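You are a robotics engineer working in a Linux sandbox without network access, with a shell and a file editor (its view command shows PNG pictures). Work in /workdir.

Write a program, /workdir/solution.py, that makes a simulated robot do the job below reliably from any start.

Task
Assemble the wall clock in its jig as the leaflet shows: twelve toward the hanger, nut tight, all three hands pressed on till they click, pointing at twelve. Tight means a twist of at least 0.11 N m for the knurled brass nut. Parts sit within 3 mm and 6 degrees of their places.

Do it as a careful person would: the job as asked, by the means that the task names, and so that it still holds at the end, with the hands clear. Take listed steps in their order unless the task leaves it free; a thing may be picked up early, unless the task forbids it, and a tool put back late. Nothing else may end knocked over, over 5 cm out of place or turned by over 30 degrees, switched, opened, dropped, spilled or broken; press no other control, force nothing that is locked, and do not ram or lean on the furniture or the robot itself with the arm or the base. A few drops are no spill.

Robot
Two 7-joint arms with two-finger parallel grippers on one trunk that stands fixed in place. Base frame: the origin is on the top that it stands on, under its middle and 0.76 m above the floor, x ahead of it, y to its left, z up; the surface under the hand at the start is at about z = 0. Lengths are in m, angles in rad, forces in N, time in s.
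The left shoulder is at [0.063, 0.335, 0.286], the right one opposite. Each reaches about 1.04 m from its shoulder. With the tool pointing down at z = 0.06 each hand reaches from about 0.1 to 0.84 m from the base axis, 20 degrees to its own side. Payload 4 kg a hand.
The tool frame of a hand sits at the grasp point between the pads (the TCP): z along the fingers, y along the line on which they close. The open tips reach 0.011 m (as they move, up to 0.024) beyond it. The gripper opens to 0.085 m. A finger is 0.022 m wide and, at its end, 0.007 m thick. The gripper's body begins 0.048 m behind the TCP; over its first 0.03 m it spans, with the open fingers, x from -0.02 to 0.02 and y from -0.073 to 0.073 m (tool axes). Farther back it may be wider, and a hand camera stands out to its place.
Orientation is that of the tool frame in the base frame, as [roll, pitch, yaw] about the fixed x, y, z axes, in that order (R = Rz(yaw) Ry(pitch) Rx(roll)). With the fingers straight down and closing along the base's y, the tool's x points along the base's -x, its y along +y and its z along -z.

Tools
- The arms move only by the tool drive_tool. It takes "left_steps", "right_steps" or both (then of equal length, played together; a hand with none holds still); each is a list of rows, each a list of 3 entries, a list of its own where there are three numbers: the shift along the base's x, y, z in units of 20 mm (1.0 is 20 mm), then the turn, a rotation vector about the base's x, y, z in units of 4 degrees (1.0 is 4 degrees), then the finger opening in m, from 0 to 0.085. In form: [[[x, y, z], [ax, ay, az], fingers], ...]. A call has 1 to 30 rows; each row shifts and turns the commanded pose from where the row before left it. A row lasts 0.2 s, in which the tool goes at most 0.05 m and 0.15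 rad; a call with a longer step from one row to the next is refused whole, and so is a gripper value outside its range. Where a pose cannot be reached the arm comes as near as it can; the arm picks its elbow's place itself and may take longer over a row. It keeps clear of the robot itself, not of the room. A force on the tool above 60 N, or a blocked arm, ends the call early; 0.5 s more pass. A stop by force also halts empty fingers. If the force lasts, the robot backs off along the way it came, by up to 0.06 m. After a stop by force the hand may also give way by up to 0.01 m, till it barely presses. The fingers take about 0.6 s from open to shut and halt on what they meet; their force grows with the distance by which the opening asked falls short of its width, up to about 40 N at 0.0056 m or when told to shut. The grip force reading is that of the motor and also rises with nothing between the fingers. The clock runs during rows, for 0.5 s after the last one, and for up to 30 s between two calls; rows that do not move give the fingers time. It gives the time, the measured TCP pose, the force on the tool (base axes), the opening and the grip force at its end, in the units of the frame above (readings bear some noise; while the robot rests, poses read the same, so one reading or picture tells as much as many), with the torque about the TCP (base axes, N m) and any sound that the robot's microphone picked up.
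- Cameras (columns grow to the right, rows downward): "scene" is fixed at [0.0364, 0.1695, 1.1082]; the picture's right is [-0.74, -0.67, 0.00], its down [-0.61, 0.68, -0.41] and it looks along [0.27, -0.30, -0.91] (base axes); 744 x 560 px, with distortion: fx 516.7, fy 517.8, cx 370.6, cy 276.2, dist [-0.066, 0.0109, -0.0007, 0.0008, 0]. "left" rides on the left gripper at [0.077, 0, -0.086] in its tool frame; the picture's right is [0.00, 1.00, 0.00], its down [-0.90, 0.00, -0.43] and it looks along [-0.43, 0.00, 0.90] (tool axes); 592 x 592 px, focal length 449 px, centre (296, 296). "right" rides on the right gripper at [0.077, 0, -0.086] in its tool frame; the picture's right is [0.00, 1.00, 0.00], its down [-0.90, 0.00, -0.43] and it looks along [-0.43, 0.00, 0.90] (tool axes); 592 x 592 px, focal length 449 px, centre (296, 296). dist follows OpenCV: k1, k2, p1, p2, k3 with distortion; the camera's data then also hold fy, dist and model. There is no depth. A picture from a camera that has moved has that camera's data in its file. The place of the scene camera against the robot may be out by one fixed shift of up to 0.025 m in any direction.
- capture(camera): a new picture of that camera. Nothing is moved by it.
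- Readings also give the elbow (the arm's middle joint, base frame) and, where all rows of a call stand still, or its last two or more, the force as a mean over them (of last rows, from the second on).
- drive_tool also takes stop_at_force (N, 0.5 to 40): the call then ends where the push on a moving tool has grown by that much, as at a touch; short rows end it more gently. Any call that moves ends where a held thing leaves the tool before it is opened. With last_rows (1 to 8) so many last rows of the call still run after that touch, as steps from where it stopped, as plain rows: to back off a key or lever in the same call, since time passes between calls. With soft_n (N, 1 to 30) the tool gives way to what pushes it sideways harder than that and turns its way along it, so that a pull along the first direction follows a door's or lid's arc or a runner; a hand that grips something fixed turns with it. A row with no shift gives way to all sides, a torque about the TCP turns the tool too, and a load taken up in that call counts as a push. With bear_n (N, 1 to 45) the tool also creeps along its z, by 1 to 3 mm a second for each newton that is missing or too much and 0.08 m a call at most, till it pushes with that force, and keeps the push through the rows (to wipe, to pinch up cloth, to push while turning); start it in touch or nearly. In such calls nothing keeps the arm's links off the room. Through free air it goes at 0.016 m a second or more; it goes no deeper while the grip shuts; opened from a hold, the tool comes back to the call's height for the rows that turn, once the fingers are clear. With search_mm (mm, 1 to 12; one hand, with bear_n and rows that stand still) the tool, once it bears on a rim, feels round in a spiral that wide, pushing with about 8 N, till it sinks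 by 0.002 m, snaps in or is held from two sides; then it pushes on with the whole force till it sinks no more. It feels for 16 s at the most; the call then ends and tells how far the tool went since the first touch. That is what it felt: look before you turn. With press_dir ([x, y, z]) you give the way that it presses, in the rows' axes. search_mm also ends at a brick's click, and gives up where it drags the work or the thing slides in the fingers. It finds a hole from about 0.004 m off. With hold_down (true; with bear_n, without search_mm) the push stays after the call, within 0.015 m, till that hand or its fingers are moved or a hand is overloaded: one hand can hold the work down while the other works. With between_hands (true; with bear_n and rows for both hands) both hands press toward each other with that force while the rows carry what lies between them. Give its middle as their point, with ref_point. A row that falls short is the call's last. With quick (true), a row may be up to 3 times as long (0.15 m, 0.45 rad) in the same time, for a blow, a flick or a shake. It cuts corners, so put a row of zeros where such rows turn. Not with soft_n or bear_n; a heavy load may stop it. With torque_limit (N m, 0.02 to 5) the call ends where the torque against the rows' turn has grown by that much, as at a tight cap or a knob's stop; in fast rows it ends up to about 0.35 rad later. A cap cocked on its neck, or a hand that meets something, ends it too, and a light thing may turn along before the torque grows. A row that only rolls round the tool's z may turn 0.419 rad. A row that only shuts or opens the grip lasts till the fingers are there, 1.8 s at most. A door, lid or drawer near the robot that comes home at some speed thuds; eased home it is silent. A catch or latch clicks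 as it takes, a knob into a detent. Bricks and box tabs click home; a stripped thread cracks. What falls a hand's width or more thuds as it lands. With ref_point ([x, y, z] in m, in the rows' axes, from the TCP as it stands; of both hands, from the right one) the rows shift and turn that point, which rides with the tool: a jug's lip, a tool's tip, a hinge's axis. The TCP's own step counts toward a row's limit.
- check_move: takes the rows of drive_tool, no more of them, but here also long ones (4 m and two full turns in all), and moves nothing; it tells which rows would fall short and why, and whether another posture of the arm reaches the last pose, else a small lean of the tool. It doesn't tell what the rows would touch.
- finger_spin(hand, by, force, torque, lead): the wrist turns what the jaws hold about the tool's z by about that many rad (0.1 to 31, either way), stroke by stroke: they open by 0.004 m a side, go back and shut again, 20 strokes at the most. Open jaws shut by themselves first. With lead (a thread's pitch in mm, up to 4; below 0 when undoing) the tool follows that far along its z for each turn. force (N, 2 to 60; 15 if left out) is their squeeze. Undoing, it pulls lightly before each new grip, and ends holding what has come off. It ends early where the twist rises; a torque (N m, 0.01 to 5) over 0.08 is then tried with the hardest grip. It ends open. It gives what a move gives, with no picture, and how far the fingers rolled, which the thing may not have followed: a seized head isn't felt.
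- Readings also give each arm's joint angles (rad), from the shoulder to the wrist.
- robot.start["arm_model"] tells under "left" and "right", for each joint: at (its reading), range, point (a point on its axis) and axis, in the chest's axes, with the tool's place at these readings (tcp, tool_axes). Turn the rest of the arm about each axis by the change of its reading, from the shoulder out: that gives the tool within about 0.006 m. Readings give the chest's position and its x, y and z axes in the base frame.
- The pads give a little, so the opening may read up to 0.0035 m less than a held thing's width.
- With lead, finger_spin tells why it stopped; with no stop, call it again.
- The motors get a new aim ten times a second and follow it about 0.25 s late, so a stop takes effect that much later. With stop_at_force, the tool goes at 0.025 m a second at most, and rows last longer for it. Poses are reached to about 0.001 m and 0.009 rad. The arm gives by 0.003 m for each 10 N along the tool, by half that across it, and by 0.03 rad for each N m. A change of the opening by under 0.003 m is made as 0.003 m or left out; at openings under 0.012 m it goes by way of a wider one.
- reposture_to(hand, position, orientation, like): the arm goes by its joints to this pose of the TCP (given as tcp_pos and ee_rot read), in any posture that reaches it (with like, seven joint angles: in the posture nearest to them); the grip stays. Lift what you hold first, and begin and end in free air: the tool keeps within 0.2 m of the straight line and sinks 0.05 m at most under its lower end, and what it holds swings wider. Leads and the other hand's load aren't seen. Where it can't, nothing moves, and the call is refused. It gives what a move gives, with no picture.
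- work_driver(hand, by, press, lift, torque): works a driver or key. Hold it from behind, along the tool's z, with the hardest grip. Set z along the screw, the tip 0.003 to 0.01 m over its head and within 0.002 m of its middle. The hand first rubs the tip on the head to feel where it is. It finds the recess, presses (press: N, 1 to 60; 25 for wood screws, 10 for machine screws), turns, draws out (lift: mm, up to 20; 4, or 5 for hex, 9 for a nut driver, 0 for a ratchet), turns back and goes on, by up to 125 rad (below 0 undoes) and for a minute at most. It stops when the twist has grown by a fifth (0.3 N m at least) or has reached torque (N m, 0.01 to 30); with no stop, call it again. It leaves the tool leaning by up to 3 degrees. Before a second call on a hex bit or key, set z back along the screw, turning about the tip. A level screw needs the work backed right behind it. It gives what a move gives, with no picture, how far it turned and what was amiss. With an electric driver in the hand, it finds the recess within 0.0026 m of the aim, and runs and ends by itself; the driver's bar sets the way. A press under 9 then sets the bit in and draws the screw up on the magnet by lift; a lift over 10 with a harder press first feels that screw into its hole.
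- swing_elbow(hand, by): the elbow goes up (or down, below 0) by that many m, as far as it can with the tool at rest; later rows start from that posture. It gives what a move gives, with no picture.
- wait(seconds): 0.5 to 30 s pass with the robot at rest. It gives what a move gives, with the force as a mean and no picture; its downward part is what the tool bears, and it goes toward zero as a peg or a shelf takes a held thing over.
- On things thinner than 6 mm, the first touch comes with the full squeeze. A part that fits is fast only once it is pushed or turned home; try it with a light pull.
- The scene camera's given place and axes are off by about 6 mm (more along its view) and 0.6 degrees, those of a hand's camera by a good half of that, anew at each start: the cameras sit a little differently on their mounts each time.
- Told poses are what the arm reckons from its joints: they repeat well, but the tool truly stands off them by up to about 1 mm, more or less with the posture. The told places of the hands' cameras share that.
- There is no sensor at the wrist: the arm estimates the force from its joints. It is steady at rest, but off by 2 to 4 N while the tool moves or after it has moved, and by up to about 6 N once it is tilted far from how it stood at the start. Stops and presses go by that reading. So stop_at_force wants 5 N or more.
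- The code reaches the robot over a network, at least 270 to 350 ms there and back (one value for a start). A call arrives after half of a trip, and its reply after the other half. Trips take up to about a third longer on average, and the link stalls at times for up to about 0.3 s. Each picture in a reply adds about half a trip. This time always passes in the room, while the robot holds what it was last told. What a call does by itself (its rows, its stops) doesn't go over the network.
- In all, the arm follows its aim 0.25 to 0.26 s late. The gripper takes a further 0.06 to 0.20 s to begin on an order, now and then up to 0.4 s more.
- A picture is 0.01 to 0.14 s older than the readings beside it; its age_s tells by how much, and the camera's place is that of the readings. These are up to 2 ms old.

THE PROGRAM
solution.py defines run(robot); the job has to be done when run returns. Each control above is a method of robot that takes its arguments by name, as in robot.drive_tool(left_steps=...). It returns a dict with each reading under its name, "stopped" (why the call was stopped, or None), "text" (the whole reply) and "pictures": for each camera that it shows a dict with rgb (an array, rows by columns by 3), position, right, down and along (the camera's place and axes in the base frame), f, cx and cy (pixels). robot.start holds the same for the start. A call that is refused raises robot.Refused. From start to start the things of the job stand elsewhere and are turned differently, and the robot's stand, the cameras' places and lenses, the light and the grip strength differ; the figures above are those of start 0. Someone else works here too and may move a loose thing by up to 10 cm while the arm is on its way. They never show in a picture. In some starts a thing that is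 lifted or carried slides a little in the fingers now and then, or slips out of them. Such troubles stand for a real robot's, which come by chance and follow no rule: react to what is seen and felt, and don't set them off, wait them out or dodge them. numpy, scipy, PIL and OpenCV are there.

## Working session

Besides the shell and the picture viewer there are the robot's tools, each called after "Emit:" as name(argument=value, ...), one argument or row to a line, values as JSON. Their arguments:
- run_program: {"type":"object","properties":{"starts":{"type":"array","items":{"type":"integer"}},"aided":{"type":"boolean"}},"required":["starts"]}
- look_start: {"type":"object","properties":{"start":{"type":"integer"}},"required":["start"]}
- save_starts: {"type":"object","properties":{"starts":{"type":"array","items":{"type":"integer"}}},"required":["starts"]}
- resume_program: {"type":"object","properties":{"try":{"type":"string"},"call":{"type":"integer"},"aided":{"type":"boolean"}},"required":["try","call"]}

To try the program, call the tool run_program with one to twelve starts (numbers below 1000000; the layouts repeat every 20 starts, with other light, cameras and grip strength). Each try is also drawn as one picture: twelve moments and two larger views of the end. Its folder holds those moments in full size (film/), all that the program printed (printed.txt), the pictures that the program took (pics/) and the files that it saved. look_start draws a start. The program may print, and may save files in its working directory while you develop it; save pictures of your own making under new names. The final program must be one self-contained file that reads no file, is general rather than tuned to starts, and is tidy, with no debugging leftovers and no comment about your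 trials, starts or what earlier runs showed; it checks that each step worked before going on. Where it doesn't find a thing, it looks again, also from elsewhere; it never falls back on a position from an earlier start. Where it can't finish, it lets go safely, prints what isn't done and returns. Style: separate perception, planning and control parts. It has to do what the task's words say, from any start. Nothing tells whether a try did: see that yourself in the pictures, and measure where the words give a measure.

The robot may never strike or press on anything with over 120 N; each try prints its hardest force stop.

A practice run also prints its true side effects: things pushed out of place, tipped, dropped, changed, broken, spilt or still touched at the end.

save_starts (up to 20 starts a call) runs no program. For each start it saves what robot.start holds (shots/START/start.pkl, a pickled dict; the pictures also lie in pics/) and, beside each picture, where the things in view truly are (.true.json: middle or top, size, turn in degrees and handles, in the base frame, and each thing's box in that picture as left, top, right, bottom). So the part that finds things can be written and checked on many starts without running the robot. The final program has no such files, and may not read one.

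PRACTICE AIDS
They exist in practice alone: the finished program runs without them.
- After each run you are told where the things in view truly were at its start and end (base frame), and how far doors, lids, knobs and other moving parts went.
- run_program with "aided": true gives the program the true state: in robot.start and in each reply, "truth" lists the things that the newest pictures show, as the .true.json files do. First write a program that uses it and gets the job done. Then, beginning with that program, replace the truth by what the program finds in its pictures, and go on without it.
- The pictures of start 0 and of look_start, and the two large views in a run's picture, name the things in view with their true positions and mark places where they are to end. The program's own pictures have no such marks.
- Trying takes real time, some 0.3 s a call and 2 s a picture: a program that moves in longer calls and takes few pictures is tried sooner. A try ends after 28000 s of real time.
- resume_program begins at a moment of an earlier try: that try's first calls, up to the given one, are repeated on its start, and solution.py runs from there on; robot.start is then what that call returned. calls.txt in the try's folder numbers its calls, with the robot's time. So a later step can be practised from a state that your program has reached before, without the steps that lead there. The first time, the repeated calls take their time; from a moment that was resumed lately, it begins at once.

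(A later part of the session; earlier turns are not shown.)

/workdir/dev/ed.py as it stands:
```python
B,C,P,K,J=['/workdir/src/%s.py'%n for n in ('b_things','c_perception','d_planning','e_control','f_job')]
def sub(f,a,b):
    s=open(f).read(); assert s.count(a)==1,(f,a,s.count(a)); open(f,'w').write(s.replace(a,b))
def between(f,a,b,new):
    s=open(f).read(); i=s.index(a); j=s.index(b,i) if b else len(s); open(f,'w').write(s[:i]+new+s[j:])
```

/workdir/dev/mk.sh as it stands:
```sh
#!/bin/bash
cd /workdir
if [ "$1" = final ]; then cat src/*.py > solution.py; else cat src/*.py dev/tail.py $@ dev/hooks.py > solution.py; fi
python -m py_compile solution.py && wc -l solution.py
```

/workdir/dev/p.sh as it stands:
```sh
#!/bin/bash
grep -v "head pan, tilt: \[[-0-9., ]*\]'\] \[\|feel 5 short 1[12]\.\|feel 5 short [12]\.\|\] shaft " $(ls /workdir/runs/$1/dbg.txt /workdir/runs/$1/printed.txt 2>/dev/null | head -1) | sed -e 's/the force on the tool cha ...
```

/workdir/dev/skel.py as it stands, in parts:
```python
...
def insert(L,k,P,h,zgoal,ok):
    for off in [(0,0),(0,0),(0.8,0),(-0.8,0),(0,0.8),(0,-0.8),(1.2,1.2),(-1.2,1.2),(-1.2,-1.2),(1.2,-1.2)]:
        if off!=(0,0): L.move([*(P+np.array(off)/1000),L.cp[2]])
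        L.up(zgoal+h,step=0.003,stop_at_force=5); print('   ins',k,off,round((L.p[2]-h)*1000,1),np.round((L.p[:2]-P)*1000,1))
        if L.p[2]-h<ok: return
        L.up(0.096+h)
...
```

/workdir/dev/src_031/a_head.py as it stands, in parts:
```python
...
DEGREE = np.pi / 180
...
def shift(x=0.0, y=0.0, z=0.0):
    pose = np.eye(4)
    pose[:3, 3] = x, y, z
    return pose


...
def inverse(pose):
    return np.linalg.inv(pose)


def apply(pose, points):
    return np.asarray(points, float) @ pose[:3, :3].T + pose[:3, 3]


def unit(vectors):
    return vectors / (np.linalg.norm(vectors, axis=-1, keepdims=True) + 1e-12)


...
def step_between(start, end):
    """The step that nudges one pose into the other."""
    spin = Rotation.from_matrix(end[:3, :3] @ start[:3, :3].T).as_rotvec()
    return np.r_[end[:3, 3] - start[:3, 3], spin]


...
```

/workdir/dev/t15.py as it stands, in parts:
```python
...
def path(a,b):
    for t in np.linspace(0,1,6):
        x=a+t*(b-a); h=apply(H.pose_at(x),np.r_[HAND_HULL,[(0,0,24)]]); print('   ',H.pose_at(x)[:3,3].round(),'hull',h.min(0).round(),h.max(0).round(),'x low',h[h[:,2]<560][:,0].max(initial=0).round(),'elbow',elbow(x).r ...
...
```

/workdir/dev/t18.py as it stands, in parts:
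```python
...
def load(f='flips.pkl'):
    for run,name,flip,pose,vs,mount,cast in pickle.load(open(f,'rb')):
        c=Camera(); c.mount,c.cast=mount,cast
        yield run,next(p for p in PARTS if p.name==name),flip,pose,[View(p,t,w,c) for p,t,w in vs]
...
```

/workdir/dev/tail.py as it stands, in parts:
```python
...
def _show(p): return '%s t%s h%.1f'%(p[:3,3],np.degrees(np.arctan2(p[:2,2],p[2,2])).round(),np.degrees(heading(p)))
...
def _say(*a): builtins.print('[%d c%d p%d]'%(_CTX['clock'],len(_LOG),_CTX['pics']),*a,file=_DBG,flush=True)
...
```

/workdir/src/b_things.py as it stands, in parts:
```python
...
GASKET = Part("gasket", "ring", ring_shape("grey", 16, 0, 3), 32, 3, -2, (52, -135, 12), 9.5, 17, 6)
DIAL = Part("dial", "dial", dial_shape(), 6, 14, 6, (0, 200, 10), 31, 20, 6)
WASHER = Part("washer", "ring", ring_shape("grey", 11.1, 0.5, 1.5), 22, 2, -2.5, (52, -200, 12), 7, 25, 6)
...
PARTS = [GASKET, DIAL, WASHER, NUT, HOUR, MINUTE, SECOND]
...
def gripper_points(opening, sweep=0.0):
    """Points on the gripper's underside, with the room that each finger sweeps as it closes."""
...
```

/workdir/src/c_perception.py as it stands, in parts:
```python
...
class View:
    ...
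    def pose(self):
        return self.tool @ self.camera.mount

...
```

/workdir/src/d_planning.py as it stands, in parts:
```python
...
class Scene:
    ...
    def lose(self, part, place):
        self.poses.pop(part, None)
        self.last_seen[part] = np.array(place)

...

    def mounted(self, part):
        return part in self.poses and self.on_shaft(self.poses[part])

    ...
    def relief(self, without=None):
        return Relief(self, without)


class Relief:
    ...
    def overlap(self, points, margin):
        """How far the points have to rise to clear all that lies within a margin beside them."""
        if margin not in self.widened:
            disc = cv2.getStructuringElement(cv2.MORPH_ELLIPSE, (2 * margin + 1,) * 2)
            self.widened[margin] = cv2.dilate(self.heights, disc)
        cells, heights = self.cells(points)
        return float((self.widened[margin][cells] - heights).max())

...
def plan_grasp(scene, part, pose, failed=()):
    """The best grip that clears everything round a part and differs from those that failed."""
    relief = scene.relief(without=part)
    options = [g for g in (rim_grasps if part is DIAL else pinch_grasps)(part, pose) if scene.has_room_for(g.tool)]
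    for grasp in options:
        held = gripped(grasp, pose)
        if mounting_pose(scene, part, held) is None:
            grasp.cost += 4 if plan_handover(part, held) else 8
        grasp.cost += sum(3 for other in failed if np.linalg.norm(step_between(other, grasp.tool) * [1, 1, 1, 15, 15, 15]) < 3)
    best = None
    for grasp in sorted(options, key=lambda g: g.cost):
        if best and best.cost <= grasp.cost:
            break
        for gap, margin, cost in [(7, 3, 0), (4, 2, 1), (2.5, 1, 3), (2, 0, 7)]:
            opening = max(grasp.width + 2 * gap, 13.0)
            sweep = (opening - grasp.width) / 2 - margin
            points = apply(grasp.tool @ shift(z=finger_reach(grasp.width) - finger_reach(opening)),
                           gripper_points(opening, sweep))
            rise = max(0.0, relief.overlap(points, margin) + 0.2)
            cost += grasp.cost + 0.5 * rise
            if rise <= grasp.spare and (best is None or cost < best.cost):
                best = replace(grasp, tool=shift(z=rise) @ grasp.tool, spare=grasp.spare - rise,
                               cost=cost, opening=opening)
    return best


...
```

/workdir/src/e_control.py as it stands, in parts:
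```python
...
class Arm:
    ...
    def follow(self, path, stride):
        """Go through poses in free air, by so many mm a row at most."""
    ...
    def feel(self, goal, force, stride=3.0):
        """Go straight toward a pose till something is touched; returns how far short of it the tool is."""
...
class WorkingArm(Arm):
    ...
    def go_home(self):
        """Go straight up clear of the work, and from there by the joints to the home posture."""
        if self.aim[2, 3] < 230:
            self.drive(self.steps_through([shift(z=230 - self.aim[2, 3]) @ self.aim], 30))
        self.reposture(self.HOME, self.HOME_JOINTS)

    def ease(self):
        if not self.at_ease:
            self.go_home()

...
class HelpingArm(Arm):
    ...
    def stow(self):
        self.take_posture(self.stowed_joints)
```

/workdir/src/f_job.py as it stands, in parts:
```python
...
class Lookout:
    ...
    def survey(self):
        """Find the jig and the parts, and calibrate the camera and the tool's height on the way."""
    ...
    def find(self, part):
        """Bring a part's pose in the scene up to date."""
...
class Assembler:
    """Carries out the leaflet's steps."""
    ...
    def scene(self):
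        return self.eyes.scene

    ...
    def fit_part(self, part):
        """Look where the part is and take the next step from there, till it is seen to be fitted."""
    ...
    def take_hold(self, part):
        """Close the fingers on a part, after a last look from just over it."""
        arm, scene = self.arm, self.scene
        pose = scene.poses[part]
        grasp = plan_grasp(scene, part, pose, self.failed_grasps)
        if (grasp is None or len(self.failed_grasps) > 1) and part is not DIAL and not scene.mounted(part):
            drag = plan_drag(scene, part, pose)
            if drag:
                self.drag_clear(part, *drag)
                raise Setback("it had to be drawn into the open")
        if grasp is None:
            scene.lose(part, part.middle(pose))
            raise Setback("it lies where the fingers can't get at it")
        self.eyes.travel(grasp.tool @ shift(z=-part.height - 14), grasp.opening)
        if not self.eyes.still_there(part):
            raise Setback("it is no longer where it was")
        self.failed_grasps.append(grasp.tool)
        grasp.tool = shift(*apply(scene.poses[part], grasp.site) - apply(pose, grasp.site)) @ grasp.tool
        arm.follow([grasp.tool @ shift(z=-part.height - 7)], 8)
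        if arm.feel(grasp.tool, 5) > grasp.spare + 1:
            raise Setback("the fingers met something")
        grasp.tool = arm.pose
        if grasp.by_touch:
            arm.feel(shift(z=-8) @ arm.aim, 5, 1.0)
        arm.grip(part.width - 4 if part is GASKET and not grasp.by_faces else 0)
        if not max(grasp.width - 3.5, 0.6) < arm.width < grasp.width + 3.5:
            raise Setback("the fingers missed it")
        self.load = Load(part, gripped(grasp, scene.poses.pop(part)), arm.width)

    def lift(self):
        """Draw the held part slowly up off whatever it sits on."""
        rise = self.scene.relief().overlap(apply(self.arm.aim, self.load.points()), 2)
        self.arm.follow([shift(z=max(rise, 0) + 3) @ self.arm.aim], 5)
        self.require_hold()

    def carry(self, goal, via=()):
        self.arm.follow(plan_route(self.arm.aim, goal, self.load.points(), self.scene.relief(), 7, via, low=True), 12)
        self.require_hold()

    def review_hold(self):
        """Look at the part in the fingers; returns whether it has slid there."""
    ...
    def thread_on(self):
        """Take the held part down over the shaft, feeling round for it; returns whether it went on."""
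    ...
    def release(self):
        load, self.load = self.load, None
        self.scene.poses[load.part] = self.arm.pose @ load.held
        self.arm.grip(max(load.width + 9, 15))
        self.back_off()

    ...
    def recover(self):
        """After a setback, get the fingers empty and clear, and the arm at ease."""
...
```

Emit:
run_program(
  starts=[600,601,602,603,604,605,606,607],
  aided=true,
)

```text
start 600: the program ran to its end; ended at 414 s after 199 calls; force stops 0; side effects: none; picture: runs/032_start600/film.png
truly, at the start (base frame, m): rubber gasket middle [0.357, -0.055, 0.054], turned -90.0 degrees; berry clock dial middle [0.305, 0.28, 0.057], turned -55.0 degrees; steel washer middle [0.357, -0.12, 0.053], turned -90.0 degrees; knurled brass nut middle [0.357, -0.182, 0.054], turned -90.0 degrees; hour hand middle [0.26, -0.055, 0.057], turned -90.0 degrees; minute hand middle [0.271, -0.119, 0.057], turned -90.0 degrees; second hand middle [0.271, -0.182, 0.058], turned -90.0 degrees; drying box knob middle [0.494, -0.304, 0.08], turned to -35.0 degrees (shut -35.0, open 35.0); drying box plug middle [0.42, -0.498, 0.16], turned 180.0 degrees; leaflet middle [0.63, -0.165, 0.373], turned -90.0 degrees; drying box door middle [0.501, -0.126, 0.127], turned to 0.0 degrees (shut 0.0, open 110.0); drying box cord middle [0.471, -0.44, 0.031]; clock movement middle [0.318, 0.08, 0.066], turned -90.0 degrees; clock work board middle [0.305, 0.08, 0.03], turned -90.0 degrees; press screw middle [0.72, 0.269, 0.203], turned to 0.0 degrees (shut 0.0, open 1620.0)
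truly, at the end (base frame, m): berry clock dial middle [0.306, 0.08, 0.067], turned -85.0 degrees; steel washer middle [0.306, 0.08, 0.066], turned -123.0 degrees; knurled brass nut middle [0.357, -0.182, 0.054], turned -90.0 degrees; hour hand middle [0.261, -0.055, 0.057], turned -90.0 degrees; minute hand middle [0.271, -0.119, 0.057], turned -90.0 degrees; second hand middle [0.271, -0.182, 0.058], turned -90.0 degrees; clock movement middle [0.319, 0.08, 0.066], turned -90.0 degrees; clock work board middle [0.305, 0.08, 0.03], turned -90.0 degrees; leaflet middle [0.63, -0.165, 0.373], turned -90.0 degrees; drying box door middle [0.501, -0.126, 0.127], turned to 0.0 degrees (shut 0.0, open 110.0)
truly, parts that move: drying box knob turns from -35 (shut) to 35 (open) degrees: -35 at the start, -35 to -35 on the way, -35 at the end; drying box door turns from 0 (shut) to 110 (open) degrees: 0 at the start, 0 to 0 on the way, 0 at the end; press screw turns from 0 (shut) to 1620 (open) degrees: 0 at the start, 0 to 0 on the way, 0 at the end; press plate slides from 0 (shut) to 14 (open) mm: -0 at the start, -0 to -0 on the way, -0 at the end; kitchen scale tare button slides from 0 (shut) to 2 (open) mm: -0 at the start, -0 to -0 on the way, -0 at the end
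LAID r 51
GOT after 0 [ 6.6  0.  23.1] t[-175. -179.] h120.6
LAID r 43
GOT after 0 [ 8.8  0.  22.5] t[-171.  173.] h-77.7
LAID r 0
GOT after 0 [ 8.   0.1 24.3] t[-158. -180.] h-90.4
LAID r 32
GOT after 0 [10.1  0.2 23.6] t[-161. -179.] h-179.0
LAID r 48
GOT after 0 [ 8.9 -0.  23.5] t[-164.  179.] h-95.4
The clock is assembled.

start 601: the program ran to its end; ended at 596 s after 258 calls; force stops 0; side effects: none; picture: runs/032_start601/film.png
truly, at the start (base frame, m): rubber gasket middle [0.357, -0.005, 0.054], turned -90.0 degrees; berry clock dial middle [0.305, 0.33, 0.057], turned -55.0 degrees; steel washer middle [0.357, -0.07, 0.053], turned -90.0 degrees; knurled brass nut middle [0.357, -0.132, 0.054], turned -90.0 degrees; hour hand middle [0.26, -0.005, 0.057], turned -90.0 degrees; minute hand middle [0.271, -0.069, 0.057], turned -90.0 degrees; second hand middle [0.271, -0.132, 0.058], turned -90.0 degrees; leaflet middle [0.63, -0.115, 0.373], turned -90.0 degrees; drying box door middle [0.501, -0.076, 0.127], turned to 0.0 degrees (shut 0.0, open 110.0); drying box knob middle [0.494, -0.254, 0.08], turned to -35.0 degrees (shut -35.0, open 35.0); clock movement middle [0.318, 0.13, 0.066], turned -90.0 degrees; clock work board middle [0.305, 0.13, 0.03], turned -90.0 degrees; press screw middle [0.72, 0.319, 0.203], turned to 0.0 degrees (shut 0.0, open 1620.0); drying box cord middle [0.471, -0.39, 0.031]; press ram middle [0.72, 0.3, 0.101], slid to 0.0 (shut 0.0, open 0.036); press plate middle [0.72, 0.3, 0.069], slid to -0.0 (shut 0.0, open 0.014)
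truly, at the end (base frame, m): berry clock dial middle [0.306, 0.13, 0.067], turned -108.0 degrees; steel washer middle [0.248, 0.132, 0.066], turned -95.0 degrees; knurled brass nut middle [0.357, -0.132, 0.054], turned -90.0 degrees; hour hand middle [0.261, -0.005, 0.057], turned -90.0 degrees; minute hand middle [0.271, -0.069, 0.057], turned -90.0 degrees; second hand middle [0.272, -0.132, 0.058], turned -90.0 degrees; clock movement middle [0.319, 0.13, 0.066], turned -90.0 degrees; clock work board middle [0.305, 0.13, 0.03], turned -90.0 degrees; drying box door middle [0.501, -0.076, 0.127], turned to 0.0 degrees (shut 0.0, open 110.0); leaflet middle [0.63, -0.115, 0.373], turned -90.0 degrees
truly, parts that move: drying box door turns from 0 (shut) to 110 (open) degrees: 0 at the start, 0 to 0 on the way, 0 at the end; drying box knob turns from -35 (shut) to 35 (open) degrees: -35 at the start, -35 to -35 on the way, -35 at the end; press screw turns from 0 (shut) to 1620 (open) degrees: 0 at the start, 0 to 0 on the way, 0 at the end; press ram slides from 0 (shut) to 36 (open) mm: 0 at the start, 0 to 0 on the way, 0 at the end; press plate slides from 0 (shut) to 14 (open) mm: -0 at the start, -0 to -0 on the way, -0 at the end
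LAID r 43
GOT after 2 [ 8.9 -0.1 23.6] t[-168.  180.] h-45.9
LAID r 31
NEVER
The clock is assembled.

start 602: the program ran to its end; ended at 425 s after 197 calls; force stops 0; side effects: none; picture: runs/032_start602/film.png
truly, at the start (base frame, m): rubber gasket middle [0.307, -0.005, 0.054], turned -90.0 degrees; berry clock dial middle [0.255, 0.33, 0.057], turned -55.0 degrees; steel washer middle [0.307, -0.07, 0.053], turned -90.0 degrees; knurled brass nut middle [0.307, -0.132, 0.054], turned -90.0 degrees; hour hand middle [0.21, -0.005, 0.057], turned -90.0 degrees; minute hand middle [0.221, -0.069, 0.057], turned -90.0 degrees; second hand middle [0.221, -0.132, 0.058], turned -90.0 degrees; leaflet middle [0.58, -0.115, 0.373], turned -90.0 degrees; drying box door middle [0.451, -0.076, 0.127], turned to 0.0 degrees (shut 0.0, open 110.0); drying box knob middle [0.444, -0.254, 0.08], turned to -35.0 degrees (shut -35.0, open 35.0); drying box plug middle [0.37, -0.448, 0.16], turned 180.0 degrees; press screw middle [0.67, 0.319, 0.203], turned to 0.0 degrees (shut 0.0, open 1620.0); clock movement middle [0.268, 0.13, 0.066], turned -90.0 degrees; drying box cord middle [0.421, -0.39, 0.031]; press ram middle [0.67, 0.3, 0.101], slid to 0.0 (shut 0.0, open 0.036); clock work board middle [0.255, 0.13, 0.03], turned -90.0 degrees
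truly, at the end (base frame, m): berry clock dial middle [0.256, 0.13, 0.067], turned -107.0 degrees; steel washer middle [0.197, 0.13, 0.066], turned -104.0 degrees; knurled brass nut middle [0.307, -0.132, 0.054], turned -90.0 degrees; hour hand middle [0.211, -0.005, 0.057], turned -90.0 degrees; minute hand middle [0.221, -0.069, 0.057], turned -90.0 degrees; second hand middle [0.221, -0.132, 0.058], turned -90.0 degrees; clock movement middle [0.268, 0.13, 0.066], turned -90.0 degrees; clock work board middle [0.255, 0.13, 0.03], turned -90.0 degrees; drying box door middle [0.451, -0.076, 0.127], turned to 0.0 degrees (shut 0.0, open 110.0); leaflet middle [0.58, -0.115, 0.373], turned -90.0 degrees
truly, parts that move: drying box door turns from 0 (shut) to 110 (open) degrees: 0 at the start, 0 to 0 on the way, 0 at the end; drying box knob turns from -35 (shut) to 35 (open) degrees: -35 at the start, -35 to -35 on the way, -35 at the end; press screw turns from 0 (shut) to 1620 (open) degrees: 0 at the start, 0 to 0 on the way, 0 at the end; press ram slides from 0 (shut) to 36 (open) mm: 0 at the start, 0 to 0 on the way, 0 at the end; press plate slides from 0 (shut) to 14 (open) mm: -0 at the start, -0 to -0 on the way, -0 at the end
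LAID r 48
NEVER
The clock is assembled.

start 603: the program ran to its end; ended at 749 s after 319 calls; force stops 0; side effects: none; picture: runs/032_start603/film.png
truly, at the start (base frame, m): rubber gasket middle [0.307, -0.055, 0.054], turned -90.0 degrees; berry clock dial middle [0.255, 0.28, 0.057], turned -55.0 degrees; steel washer middle [0.307, -0.12, 0.053], turned -90.0 degrees; knurled brass nut middle [0.307, -0.182, 0.054], turned -90.0 degrees; hour hand middle [0.21, -0.055, 0.057], turned -90.0 degrees; minute hand middle [0.221, -0.119, 0.057], turned -90.0 degrees; second hand middle [0.221, -0.182, 0.058], turned -90.0 degrees; drying box plug middle [0.37, -0.498, 0.16], turned 180.0 degrees; drying box knob middle [0.444, -0.304, 0.08], turned to -35.0 degrees (shut -35.0, open 35.0); leaflet middle [0.58, -0.165, 0.373], turned -90.0 degrees; drying box door middle [0.451, -0.126, 0.127], turned to 0.0 degrees (shut 0.0, open 110.0); drying box cord middle [0.421, -0.44, 0.031]; press screw middle [0.67, 0.269, 0.203], turned to 0.0 degrees (shut 0.0, open 1620.0); clock movement middle [0.268, 0.08, 0.066], turned -90.0 degrees; press ram middle [0.67, 0.25, 0.101], slid to 0.0 (shut 0.0, open 0.036); clock work board middle [0.255, 0.08, 0.03], turned -90.0 degrees
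truly, at the end (base frame, m): berry clock dial middle [0.255, 0.081, 0.067], turned -76.0 degrees; steel washer middle [0.249, 0.023, 0.066], turned -87.0 degrees; knurled brass nut middle [0.307, -0.182, 0.054], turned -90.0 degrees; hour hand middle [0.211, -0.055, 0.057], turned -90.0 degrees; minute hand middle [0.221, -0.119, 0.057], turned -90.0 degrees; second hand middle [0.221, -0.182, 0.058], turned -90.0 degrees; clock movement middle [0.268, 0.08, 0.066], turned -90.0 degrees; clock work board middle [0.255, 0.08, 0.03], turned -90.0 degrees; leaflet middle [0.58, -0.165, 0.373], turned -90.0 degrees; drying box door middle [0.451, -0.126, 0.127], turned to 0.0 degrees (shut 0.0, open 110.0)
truly, parts that move: drying box knob turns from -35 (shut) to 35 (open) degrees: -35 at the start, -35 to -35 on the way, -35 at the end; drying box door turns from 0 (shut) to 110 (open) degrees: 0 at the start, 0 to 0 on the way, 0 at the end; press screw turns from 0 (shut) to 1620 (open) degrees: 0 at the start, 0 to 0 on the way, 0 at the end; press ram slides from 0 (shut) to 36 (open) mm: 0 at the start, 0 to 0 on the way, 0 at the end; press plate slides from 0 (shut) to 14 (open) mm: -0 at the start, -0 to -0 on the way, -0 at the end; kitchen scale tare button slides from 0 (shut) to 2 (open) mm: -0 at the start, -0 to -0 on the way, -0 at the end
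LAID r 41
GOT after 5 [ 8.7  0.  26.2] t[-160.  180.] h-61.9
LAID r 50
NEVER
The clock is assembled.

start 604: the program ran to its end; ended at 473 s after 226 calls; force stops 0; side effects: none; picture: runs/032_start604/film.png
truly, at the start (base frame, m): rubber gasket middle [0.307, -0.005, 0.054], turned -90.0 degrees; berry clock dial middle [0.255, 0.33, 0.057], turned -55.0 degrees; steel washer middle [0.307, -0.07, 0.053], turned -90.0 degrees; knurled brass nut middle [0.307, -0.132, 0.054], turned -90.0 degrees; hour hand middle [0.21, -0.005, 0.057], turned -90.0 degrees; minute hand middle [0.221, -0.069, 0.057], turned -90.0 degrees; second hand middle [0.221, -0.132, 0.058], turned -90.0 degrees; leaflet middle [0.58, -0.115, 0.373], turned -90.0 degrees; press screw middle [0.67, 0.319, 0.203], turned to 0.0 degrees (shut 0.0, open 1620.0); drying box door middle [0.451, -0.076, 0.127], turned to 0.0 degrees (shut 0.0, open 110.0); drying box knob middle [0.444, -0.254, 0.08], turned to -35.0 degrees (shut -35.0, open 35.0); press ram middle [0.67, 0.3, 0.101], slid to 0.0 (shut 0.0, open 0.036); press plate middle [0.67, 0.3, 0.069], slid to -0.0 (shut 0.0, open 0.014); drying box plug middle [0.37, -0.448, 0.16], turned 180.0 degrees; clock movement middle [0.268, 0.13, 0.066], turned -90.0 degrees; drying box cord middle [0.421, -0.39, 0.031]
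truly, at the end (base frame, m): berry clock dial middle [0.255, 0.131, 0.067], turned -106.0 degrees; steel washer middle [0.286, 0.102, 0.066], turned -108.0 degrees; knurled brass nut middle [0.307, -0.132, 0.054], turned -90.0 degrees; hour hand middle [0.211, -0.005, 0.057], turned -90.0 degrees; minute hand middle [0.221, -0.069, 0.057], turned -90.0 degrees; second hand middle [0.221, -0.132, 0.058], turned -90.0 degrees; clock movement middle [0.268, 0.13, 0.066], turned -90.0 degrees; clock work board middle [0.255, 0.13, 0.03], turned -90.0 degrees; leaflet middle [0.58, -0.115, 0.373], turned -90.0 degrees; drying box door middle [0.451, -0.076, 0.127], turned to 0.0 degrees (shut 0.0, open 110.0)
truly, parts that move: press screw turns from 0 (shut) to 1620 (open) degrees: 0 at the start, 0 to 0 on the way, 0 at the end; drying box door turns from 0 (shut) to 110 (open) degrees: 0 at the start, 0 to 0 on the way, 0 at the end; drying box knob turns from -35 (shut) to 35 (open) degrees: -35 at the start, -35 to -35 on the way, -35 at the end; press ram slides from 0 (shut) to 36 (open) mm: 0 at the start, 0 to 0 on the way, 0 at the end; press plate slides from 0 (shut) to 14 (open) mm: -0 at the start, -0 to -0 on the way, -0 at the end; kitchen scale tare button slides from 0 (shut) to 2 (open) mm: -0 at the start, -0 to -0 on the way, -0 at the end
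LAID r 32
GOT after 0 [-8.4 -0.4 24.6] t[154. 179.] h-146.7
LAID r 43
NEVER
The clock is assembled.

start 605: the program ran to its end; ended at 442 s after 205 calls; force stops 0; side effects: none; picture: runs/032_start605/film.png
truly, at the start (base frame, m): rubber gasket middle [0.357, -0.005, 0.054], turned -90.0 degrees; berry clock dial middle [0.305, 0.33, 0.057], turned -55.0 degrees; steel washer middle [0.357, -0.07, 0.053], turned -90.0 degrees; knurled brass nut middle [0.357, -0.132, 0.054], turned -90.0 degrees; hour hand middle [0.26, -0.005, 0.057], turned -90.0 degrees; minute hand middle [0.271, -0.069, 0.057], turned -90.0 degrees; second hand middle [0.271, -0.132, 0.058], turned -90.0 degrees; drying box door middle [0.501, -0.076, 0.127], turned to 0.0 degrees (shut 0.0, open 110.0); drying box knob middle [0.494, -0.254, 0.08], turned to -35.0 degrees (shut -35.0, open 35.0); leaflet middle [0.63, -0.115, 0.373], turned -90.0 degrees; drying box plug middle [0.42, -0.448, 0.16], turned 180.0 degrees; clock movement middle [0.318, 0.13, 0.066], turned -90.0 degrees; clock work board middle [0.305, 0.13, 0.03], turned -90.0 degrees; drying box cord middle [0.471, -0.39, 0.031]; press screw middle [0.72, 0.319, 0.203], turned to 0.0 degrees (shut 0.0, open 1620.0); press ram middle [0.72, 0.3, 0.101], slid to 0.0 (shut 0.0, open 0.036)
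truly, at the end (base frame, m): berry clock dial middle [0.306, 0.13, 0.067], turned -105.0 degrees; steel washer middle [0.263, 0.122, 0.066], turned -77.0 degrees; knurled brass nut middle [0.357, -0.132, 0.054], turned -90.0 degrees; hour hand middle [0.261, -0.005, 0.057], turned -90.0 degrees; minute hand middle [0.271, -0.069, 0.057], turned -90.0 degrees; second hand middle [0.271, -0.132, 0.058], turned -90.0 degrees; clock movement middle [0.319, 0.13, 0.066], turned -90.0 degrees; clock work board middle [0.305, 0.13, 0.03], turned -90.0 degrees; drying box door middle [0.501, -0.076, 0.127], turned to 0.0 degrees (shut 0.0, open 110.0); leaflet middle [0.63, -0.115, 0.373], turned -90.0 degrees
truly, parts that move: drying box door turns from 0 (shut) to 110 (open) degrees: 0 at the start, 0 to 0 on the way, 0 at the end; drying box knob turns from -35 (shut) to 35 (open) degrees: -35 at the start, -35 to -35 on the way, -35 at the end; press screw turns from 0 (shut) to 1620 (open) degrees: 0 at the start, 0 to 0 on the way, 0 at the end; press ram slides from 0 (shut) to 36 (open) mm: 0 at the start, 0 to 0 on the way, 0 at the end; press plate slides from 0 (shut) to 14 (open) mm: -0 at the start, -0 to -0 on the way, -0 at the end
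LAID r 29
NEVER
The clock is assembled.

start 606: the program ran to its end; ended at 434 s after 199 calls; force stops 0; side effects: none; picture: runs/032_start606/film.png
truly, at the start (base frame, m): rubber gasket middle [0.307, -0.005, 0.054], turned -90.0 degrees; berry clock dial middle [0.255, 0.33, 0.057], turned -55.0 degrees; steel washer middle [0.307, -0.07, 0.053], turned -90.0 degrees; knurled brass nut middle [0.307, -0.132, 0.054], turned -90.0 degrees; hour hand middle [0.211, -0.005, 0.057], turned -90.0 degrees; minute hand middle [0.221, -0.069, 0.057], turned -90.0 degrees; second hand middle [0.222, -0.132, 0.058], turned -90.0 degrees; leaflet middle [0.58, -0.115, 0.373], turned -90.0 degrees; drying box door middle [0.451, -0.076, 0.127], turned to 0.0 degrees (shut 0.0, open 110.0); drying box knob middle [0.444, -0.254, 0.08], turned to -35.0 degrees (shut -35.0, open 35.0); drying box plug middle [0.37, -0.448, 0.16], turned -180.0 degrees; press screw middle [0.67, 0.32, 0.203], turned to 0.0 degrees (shut 0.0, open 1620.0); clock movement middle [0.268, 0.13, 0.066], turned -90.0 degrees; clock work board middle [0.255, 0.13, 0.03], turned -90.0 degrees; press ram middle [0.67, 0.3, 0.101], slid to 0.0 (shut 0.0, open 0.036); drying box cord middle [0.422, -0.39, 0.031]
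truly, at the end (base frame, m): berry clock dial middle [0.254, 0.131, 0.067], turned -72.0 degrees; steel washer middle [0.263, 0.083, 0.066], turned -82.0 degrees; knurled brass nut middle [0.307, -0.132, 0.054], turned -90.0 degrees; hour hand middle [0.211, -0.005, 0.057], turned -90.0 degrees; minute hand middle [0.221, -0.068, 0.057], turned -90.0 degrees; second hand middle [0.222, -0.132, 0.058], turned -90.0 degrees; clock movement middle [0.268, 0.13, 0.066], turned -90.0 degrees; clock work board middle [0.255, 0.13, 0.03], turned -90.0 degrees; drying box door middle [0.451, -0.076, 0.127], turned to 0.0 degrees (shut 0.0, open 110.0); leaflet middle [0.58, -0.115, 0.373], turned -90.0 degrees
truly, parts that move: drying box door turns from 0 (shut) to 110 (open) degrees: 0 at the start, 0 to 0 on the way, 0 at the end; drying box knob turns from -35 (shut) to 35 (open) degrees: -35 at the start, -35 to -35 on the way, -35 at the end; press screw turns from 0 (shut) to 1620 (open) degrees: 0 at the start, 0 to 0 on the way, 0 at the end; press ram slides from 0 (shut) to 36 (open) mm: 0 at the start, 0 to 0 on the way, 0 at the end; press plate slides from 0 (shut) to 14 (open) mm: -0 at the start, -0 to -0 on the way, -0 at the end; kitchen scale tare button slides from 0 (shut) to 2 (open) mm: -0 at the start, -0 to -0 on the way, -0 at the end
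LAID r 40
NEVER
The clock is assembled.

start 607: the program ran to its end; ended at 471 s after 214 calls; force stops 0; side effects: none; picture: runs/032_start607/film.png
truly, at the start (base frame, m): rubber gasket middle [0.307, -0.005, 0.054], turned -90.0 degrees; berry clock dial middle [0.255, 0.33, 0.057], turned -55.0 degrees; steel washer middle [0.307, -0.07, 0.053], turned -90.0 degrees; knurled brass nut middle [0.307, -0.132, 0.054], turned -90.0 degrees; hour hand middle [0.211, -0.005, 0.057], turned -90.0 degrees; minute hand middle [0.221, -0.069, 0.057], turned -90.0 degrees; second hand middle [0.222, -0.132, 0.058], turned -90.0 degrees; leaflet middle [0.58, -0.115, 0.373], turned -90.0 degrees; drying box door middle [0.451, -0.076, 0.127], turned to 0.0 degrees (shut 0.0, open 110.0); press screw middle [0.67, 0.32, 0.203], turned to 0.0 degrees (shut 0.0, open 1620.0); drying box knob middle [0.444, -0.254, 0.08], turned to -35.0 degrees (shut -35.0, open 35.0); clock movement middle [0.268, 0.13, 0.066], turned -90.0 degrees; drying box plug middle [0.37, -0.448, 0.16], turned -180.0 degrees; clock work board middle [0.255, 0.13, 0.03], turned -90.0 degrees; press ram middle [0.67, 0.3, 0.101], slid to 0.0 (shut 0.0, open 0.036); press plate middle [0.67, 0.3, 0.069], slid to -0.0 (shut 0.0, open 0.014)
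truly, at the end (base frame, m): berry clock dial middle [0.254, 0.131, 0.067], turned -95.0 degrees; steel washer middle [0.289, 0.084, 0.066], turned -100.0 degrees; knurled brass nut middle [0.307, -0.132, 0.054], turned -90.0 degrees; hour hand middle [0.211, -0.005, 0.057], turned -90.0 degrees; minute hand middle [0.221, -0.068, 0.057], turned -90.0 degrees; second hand middle [0.222, -0.132, 0.058], turned -90.0 degrees; clock movement middle [0.268, 0.13, 0.066], turned -90.0 degrees; clock work board middle [0.255, 0.13, 0.03], turned -90.0 degrees; drying box door middle [0.451, -0.076, 0.127], turned to 0.0 degrees (shut 0.0, open 110.0); leaflet middle [0.58, -0.115, 0.373], turned -90.0 degrees
truly, parts that move: drying box door turns from 0 (shut) to 110 (open) degrees: 0 at the start, 0 to 0 on the way, 0 at the end; press screw turns from 0 (shut) to 1620 (open) degrees: 0 at the start, 0 to 0 on the way, 0 at the end; drying box knob turns from -35 (shut) to 35 (open) degrees: -35 at the start, -35 to -35 on the way, -35 at the end; press ram slides from 0 (shut) to 36 (open) mm: 0 at the start, 0 to 0 on the way, 0 at the end; press plate slides from 0 (shut) to 14 (open) mm: -0 at the start, -0 to -0 on the way, -0 at the end; kitchen scale tare button slides from 0 (shut) to 2 (open) mm: -0 at the start, -0 to -0 on the way, -0 at the end
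LAID r 37
NEVER
The clock is assembled.
```

```bash
cd /workdir; for s in 600 602 605; do echo == $s; dev/p.sh 032_start$s 1 400 150 | grep -v "home \|heard: snap\|feel 24\|inspect" | grep -A22 "LAID" | head -22; done
```

```text
== 600
[158 c85 p27] >> LAID r 51
[179 c94 p31] grasp washer (([333.1, 38.3, 91.2]), ([120. , 17.3, 10. ]), 'cost 5.0 open 36 spare 2.0', ([0., 0., 1.]), False)
[190 c96 p32] confirm washer 4 [333.2 38.4 66.1] t[-1. 3.] h179.6 0.46 TRUE [334. 38.] z65 h0 t0
[201 c102 p33] held washer [-1. 0. -1.1] [ -0.5 -18. 0.3] TRUE [333. 40.] z65 h2 t14
[201 c102 p33] >> GOT after 0 [ 6.6 0. 23.1] t[-175. -179.] h120.6
[209 c106 p33] >> LAID r 43
[232 c115 p37] grasp washer (([281. , 42.9, 91.4]), ([ 60. , 17.3, -10. ]), 'cost 4.1 open 36 spare 2.0', ([0., 0., 1.]), False)
[241 c117 p38] confirm washer 4 [281.1 42.9 66.2] t[1. 3.] h-44.2 0.46 TRUE [282. 43.] z65 h3 t0
[250 c123 p39] held washer [-0.3 0. -0.3] [ 6.2 -14.2 -2.8] TRUE [282. 43.] z66 h2 t9
[250 c123 p39] >> GOT after 0 [ 8.8 0. 22.5] t[-171. 173.] h-77.7
[259 c127 p39] >> LAID r 0
[281 c136 p43] grasp washer (([309.7, -71.2, 65.5]), ([ 0., 0., -20.]), 'cost 4.0 open 36 spare 1.6', ([0., 0., 1.]), False)
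[288 c138 p44] confirm washer 4 [309.8 -71.1 41.1] t[2. 1.] h-89.4 0.75 TRUE [311. -71.] z40 h0 t0
[294 c141 p44] feel 5 short 6.3 F [0.3, 2.1, 1.8]
[297 c144 p45] >> GOT after 0 [ 8. 0.1 24.3] t[-158. -180.] h-90.4
[306 c148 p45] >> LAID r 32
[327 c157 p49] grasp washer (([318.5, 53. , 91.3]), ([ 0., 0., -20.]), 'cost 4.2 open 36 spare 2.0', ([0., 0., 1.]), False)
[334 c159 p50] confirm washer 4 [318.6 52.9 65.9] t[2. 3.] h-1.0 0.48 TRUE [320. 53.] z65 h0 t0
[339 c162 p50] feel 5 short 6.6 F [1.3, 2.0, 1.9]
[342 c165 p51] held washer [1.8 0.2 0.3] [-0.7 -3.4 0.3] TRUE [319. 52.] z67 h2 t1
[342 c165 p51] >> GOT after 0 [10.1 0.2 23.6] t[-161. -179.] h-179.0
[350 c169 p51] >> LAID r 48
== 602
[167 c87 p27] >> LAID r 48
[188 c96 p31] grasp washer (([210.6, 114.3, 93.2]), ([20. , -6.8, 18.8]), 'cost 5.9 open 30 spare 0.3', ([0., 0., 1.]), False)
[197 c98 p32] confirm washer 4 [210.6 114.1 66. ] t[4. 3.] h-135.5 0.49 TRUE [211. 113.] z65 h1 t0
[204 c102 p32] >> again the fingers missed it
[211 c107 p33] confirm washer 1 [211.2 116.6 65.8] t[4. 3.] h-135.5 0.03 TRUE [207. 123.] z65 h-1 t0
[238 c119 p38] grasp washer (([207. , 124.4, 93.2]), ([ 0., 0., 20.]), 'cost 11.8 open 26 spare 0.3', ([0., 0., 1.]), False)
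[238 c119 p38] drag (([209. , 125. , 91.6]), 90, ([12., 0., 0.]))
[259 c124 p38] >> again it had to be drawn into the open
[281 c134 p42] grasp washer (([212.8, 124.6, 91.6]), ([10. , -3.5, 19.7]), 'cost 4.0 open 36 spare 2.2', ([0., 0., 1.]), False)
[289 c136 p43] confirm washer 4 [212.6 124.5 65.8] t[4. 3.] h-0.4 0.53 TRUE [213. 123.] z65 h0 t0
[297 c140 p43] >> again the fingers missed it
[303 c145 p44] confirm washer 1 [211.8 126.1 63.2] t[4. 3.] h-0.5 0.05 TRUE [208. 133.] z65 h-17 t0
[330 c157 p49] grasp washer (([207.9, 134.9, 93.1]), ([ 0., 0., 20.]), 'cost 7.9 open 27 spare 0.4', ([0., 0., 1.]), False)
[337 c159 p50] confirm washer 4 [207.9 134.9 65.6] t[3. 1.] h-135.0 0.50 TRUE [208. 133.] z65 h-17 t0
[344 c163 p50] >> again the fingers missed it
[350 c168 p51] grasp washer (([207.8, 132.1, 93.1]), ([ 0., 0., 20.]), 'cost 7.7 open 27 spare 0.2', ([0., 0., 1.]), False)
[350 c168 p51] drag (([205.7, 131.5, 91.3]), 90, ([11.1, 4.6, 0. ]))
[368 c173 p51] >> again it had to be drawn into the open
[389 c183 p55] grasp washer (([212.5, 135.6, 93.1]), ([ 0., 0., 20.]), 'cost 4.9 open 36 spare 0.7', ([0., 0., 1.]), False)
[396 c185 p56] confirm washer 4 [212.3 135.5 65.6] t[3. 4.] h135.6 0.53 TRUE [212. 134.] z65 h-16 t0
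[404 c189 p56] >> again the fingers missed it
[411 c191 p56] >> NEVER
== 605
[156 c85 p27] >> LAID r 29
[177 c94 p31] grasp washer (([282. , 108.9, 91.4]), ([ 0., 0., 20.]), 'cost 4.2 open 36 spare 2.0', ([0., 0., 1.]), False)
[184 c96 p32] confirm washer 4 [282. 108.8 65.9] t[1. 4.] h0.1 0.49 TRUE [282. 111.] z65 h0 t0
[190 c99 p32] feel 5 short 6.1 F [-0.7, -0.5, 1.3]
[191 c100 p32] >> again the fingers missed it
[203 c106 p33] confirm washer 1 [280.7 107.2 65.8] t[1. 4.] h0.0 0.05 TRUE [280. 103.] z65 h20 t0
[227 c117 p38] grasp washer (([280.1, 100.8, 91.4]), ([ 60. , -17.3, 10. ]), 'cost 4.0 open 36 spare 2.3', ([0., 0., 1.]), False)
[227 c117 p38] drag (([279.9, 100.4, 92.3]), 60, ([-4.6, 11.1, 0. ]))
[246 c122 p38] >> again it had to be drawn into the open
[268 c132 p42] grasp washer (([277.6, 106.8, 91.4]), ([ 80. , -19.7, 3.5]), 'cost 4.2 open 36 spare 2.3', ([0., 0., 1.]), False)
[277 c134 p43] confirm washer 4 [277.7 106.6 65.9] t[-0. 5.] h1.5 0.42 TRUE [277. 108.] z65 h17 t0
[282 c137 p43] feel 5 short 5.3 F [0.1, 0.1, 2.0]
[284 c138 p43] >> again the fingers missed it
[292 c143 p44] confirm washer 1 [275.2 108.1 65.9] t[-1. 5.] h1.6 0.04 TRUE [266. 111.] z65 h7 t0
[316 c154 p49] grasp washer (([266.5, 108.9, 91.4]), ([ 0., 0., -20.]), 'cost 4.3 open 36 spare 1.9', ([0., 0., 1.]), False)
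[323 c156 p50] confirm washer 4 [266.6 108.9 64.8] t[-0. 2.] h-0.0 0.49 TRUE [266. 111.] z65 h7 t0
[331 c160 p50] >> again the fingers missed it
[338 c165 p51] confirm washer 1 [266.6 107.8 67.4] t[-0. 2.] h0.0 0.08 TRUE [267. 106.] z65 h17 t0
[362 c176 p56] grasp washer (([267.4, 104.4, 91.4]), ([ 50. , 15.3, -12.9]), 'cost 4.2 open 36 spare 2.4', ([0., 0., 1.]), False)
[362 c176 p56] drag (([265.5, 104. , 92.6]), 120, ([ 0., 24., 0.]))
[385 c181 p56] >> again it had to be drawn into the open
[406 c191 p60] grasp washer (([265.1, 122.1, 91.4]), ([ 0., 0., 20.]), 'cost 4.3 open 36 spare 2.1', ([0., 0., 1.]), False)
```

```bash
cd /workdir; python - <<'E'
import sys; sys.path.insert(0,'dev')
from ed import *
sub(P,'''        grasp.cost += sum(3 for other in failed if np.linalg.norm(step_between(other, grasp.tool) * [1, 1, 1, 15, 15, 15]) < 3)
''','''        if grasp.by_touch and scene.on_dial(pose):  # the dial tips under the fingers, so they are to lean with it
            outward = unit((pose - scene.movement)[:2, 3])
            grasp.cost += 20 * np.linalg.norm(unit(grasp.tool[:2, 2]) + WAY[0] * outward)
        differences = [step_between(other, grasp.tool) * (1, 1, 1, 15, 15, 15) for other in failed]
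        grasp.cost += sum(3 for difference in differences if np.linalg.norm(difference) < 3)
''')
sub(P,'''    def mounted(self, part):
''','''    def on_dial(self, pose):
        x, y, z = apply(inverse(self.movement), pose[:3, 3])
        return self.mounted(DIAL) and np.hypot(x, y) < 70 and z > DIAL.seat

    def mounted(self, part):
''')
sub(J,'arm.feel(shift(z=-8) @ arm.aim, 5, 1.0)','arm.feel(shift(z=-WAY[1]) @ arm.aim, 5, 1.0)')
E
cat > dev/x_washer.py <<'E'

WAY=[1,3]
plan_drag=lambda *a:None
def _lab(s):
    rng=np.random.default_rng(int(abs(s.arm.robot.start['left_tcp_pos'][0])*1e5)+int(s.arm.robot.start['pictures']['left']['rgb'][:9,:9].sum()))
    s.helper.stow(); s.arm.go_home(); s.eyes.survey()
    s.fit_part(GASKET); s.fit_part(DIAL)
    part=WASHER; s.eyes.find(part); s.take_hold(part); s.lift(); s.review_hold()
    for i in range(11):
        if s.load:
            r=rng.uniform(28,55); a=rng.uniform(-150,-60)*DEGREE
            spot=apply(s.scene.movement,(r*np.cos(a),r*np.sin(a),28.5))
            goal=shift(*spot-(s.arm.aim@s.load.held)[:3,3])@s.arm.aim
            goal=shift(z=max(0,s.scene.relief().overlap(apply(goal,gripper_points(36)),2)+1))@goal
            s.carry(shift(z=10)@goal); s.arm.follow([goal],5); s.release(); s.scene.lose(part,spot)
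        WAY[:]=[(1,1.2),(1,2.5),(1,5),(1,9),(-1,2.5)][rng.integers(5)]
        try:
            s.arm.ease(); s.failed_grasps.clear(); s.eyes.find(part); d=(s.scene.poses[part]-s.scene.movement)[:2,3]; tag='RES way %d depth %.1f r %.0f'%(*WAY,np.hypot(*d))
            g=plan_grasp(s.scene,part,s.scene.poses[part]); tag+=' mis %.0f'%(np.degrees(np.arccos(-WAY[0]*unit(d)@unit(g.tool[:2,2]))) if g else 999)
            s.take_hold(part); s.lift(); s.review_hold(); _say(tag,'GOT',_show(s.load.held))
        except Setback as e: _say(tag,'FAIL',e); s.recover()
    if s.load: s.thread_on(); s.release()
    s.done=PARTS
Assembler.assemble=_lab
_LIMIT=[750,900]
E
dev/mk.sh dev/x_washer.py
```

```text
1958 solution.py
```

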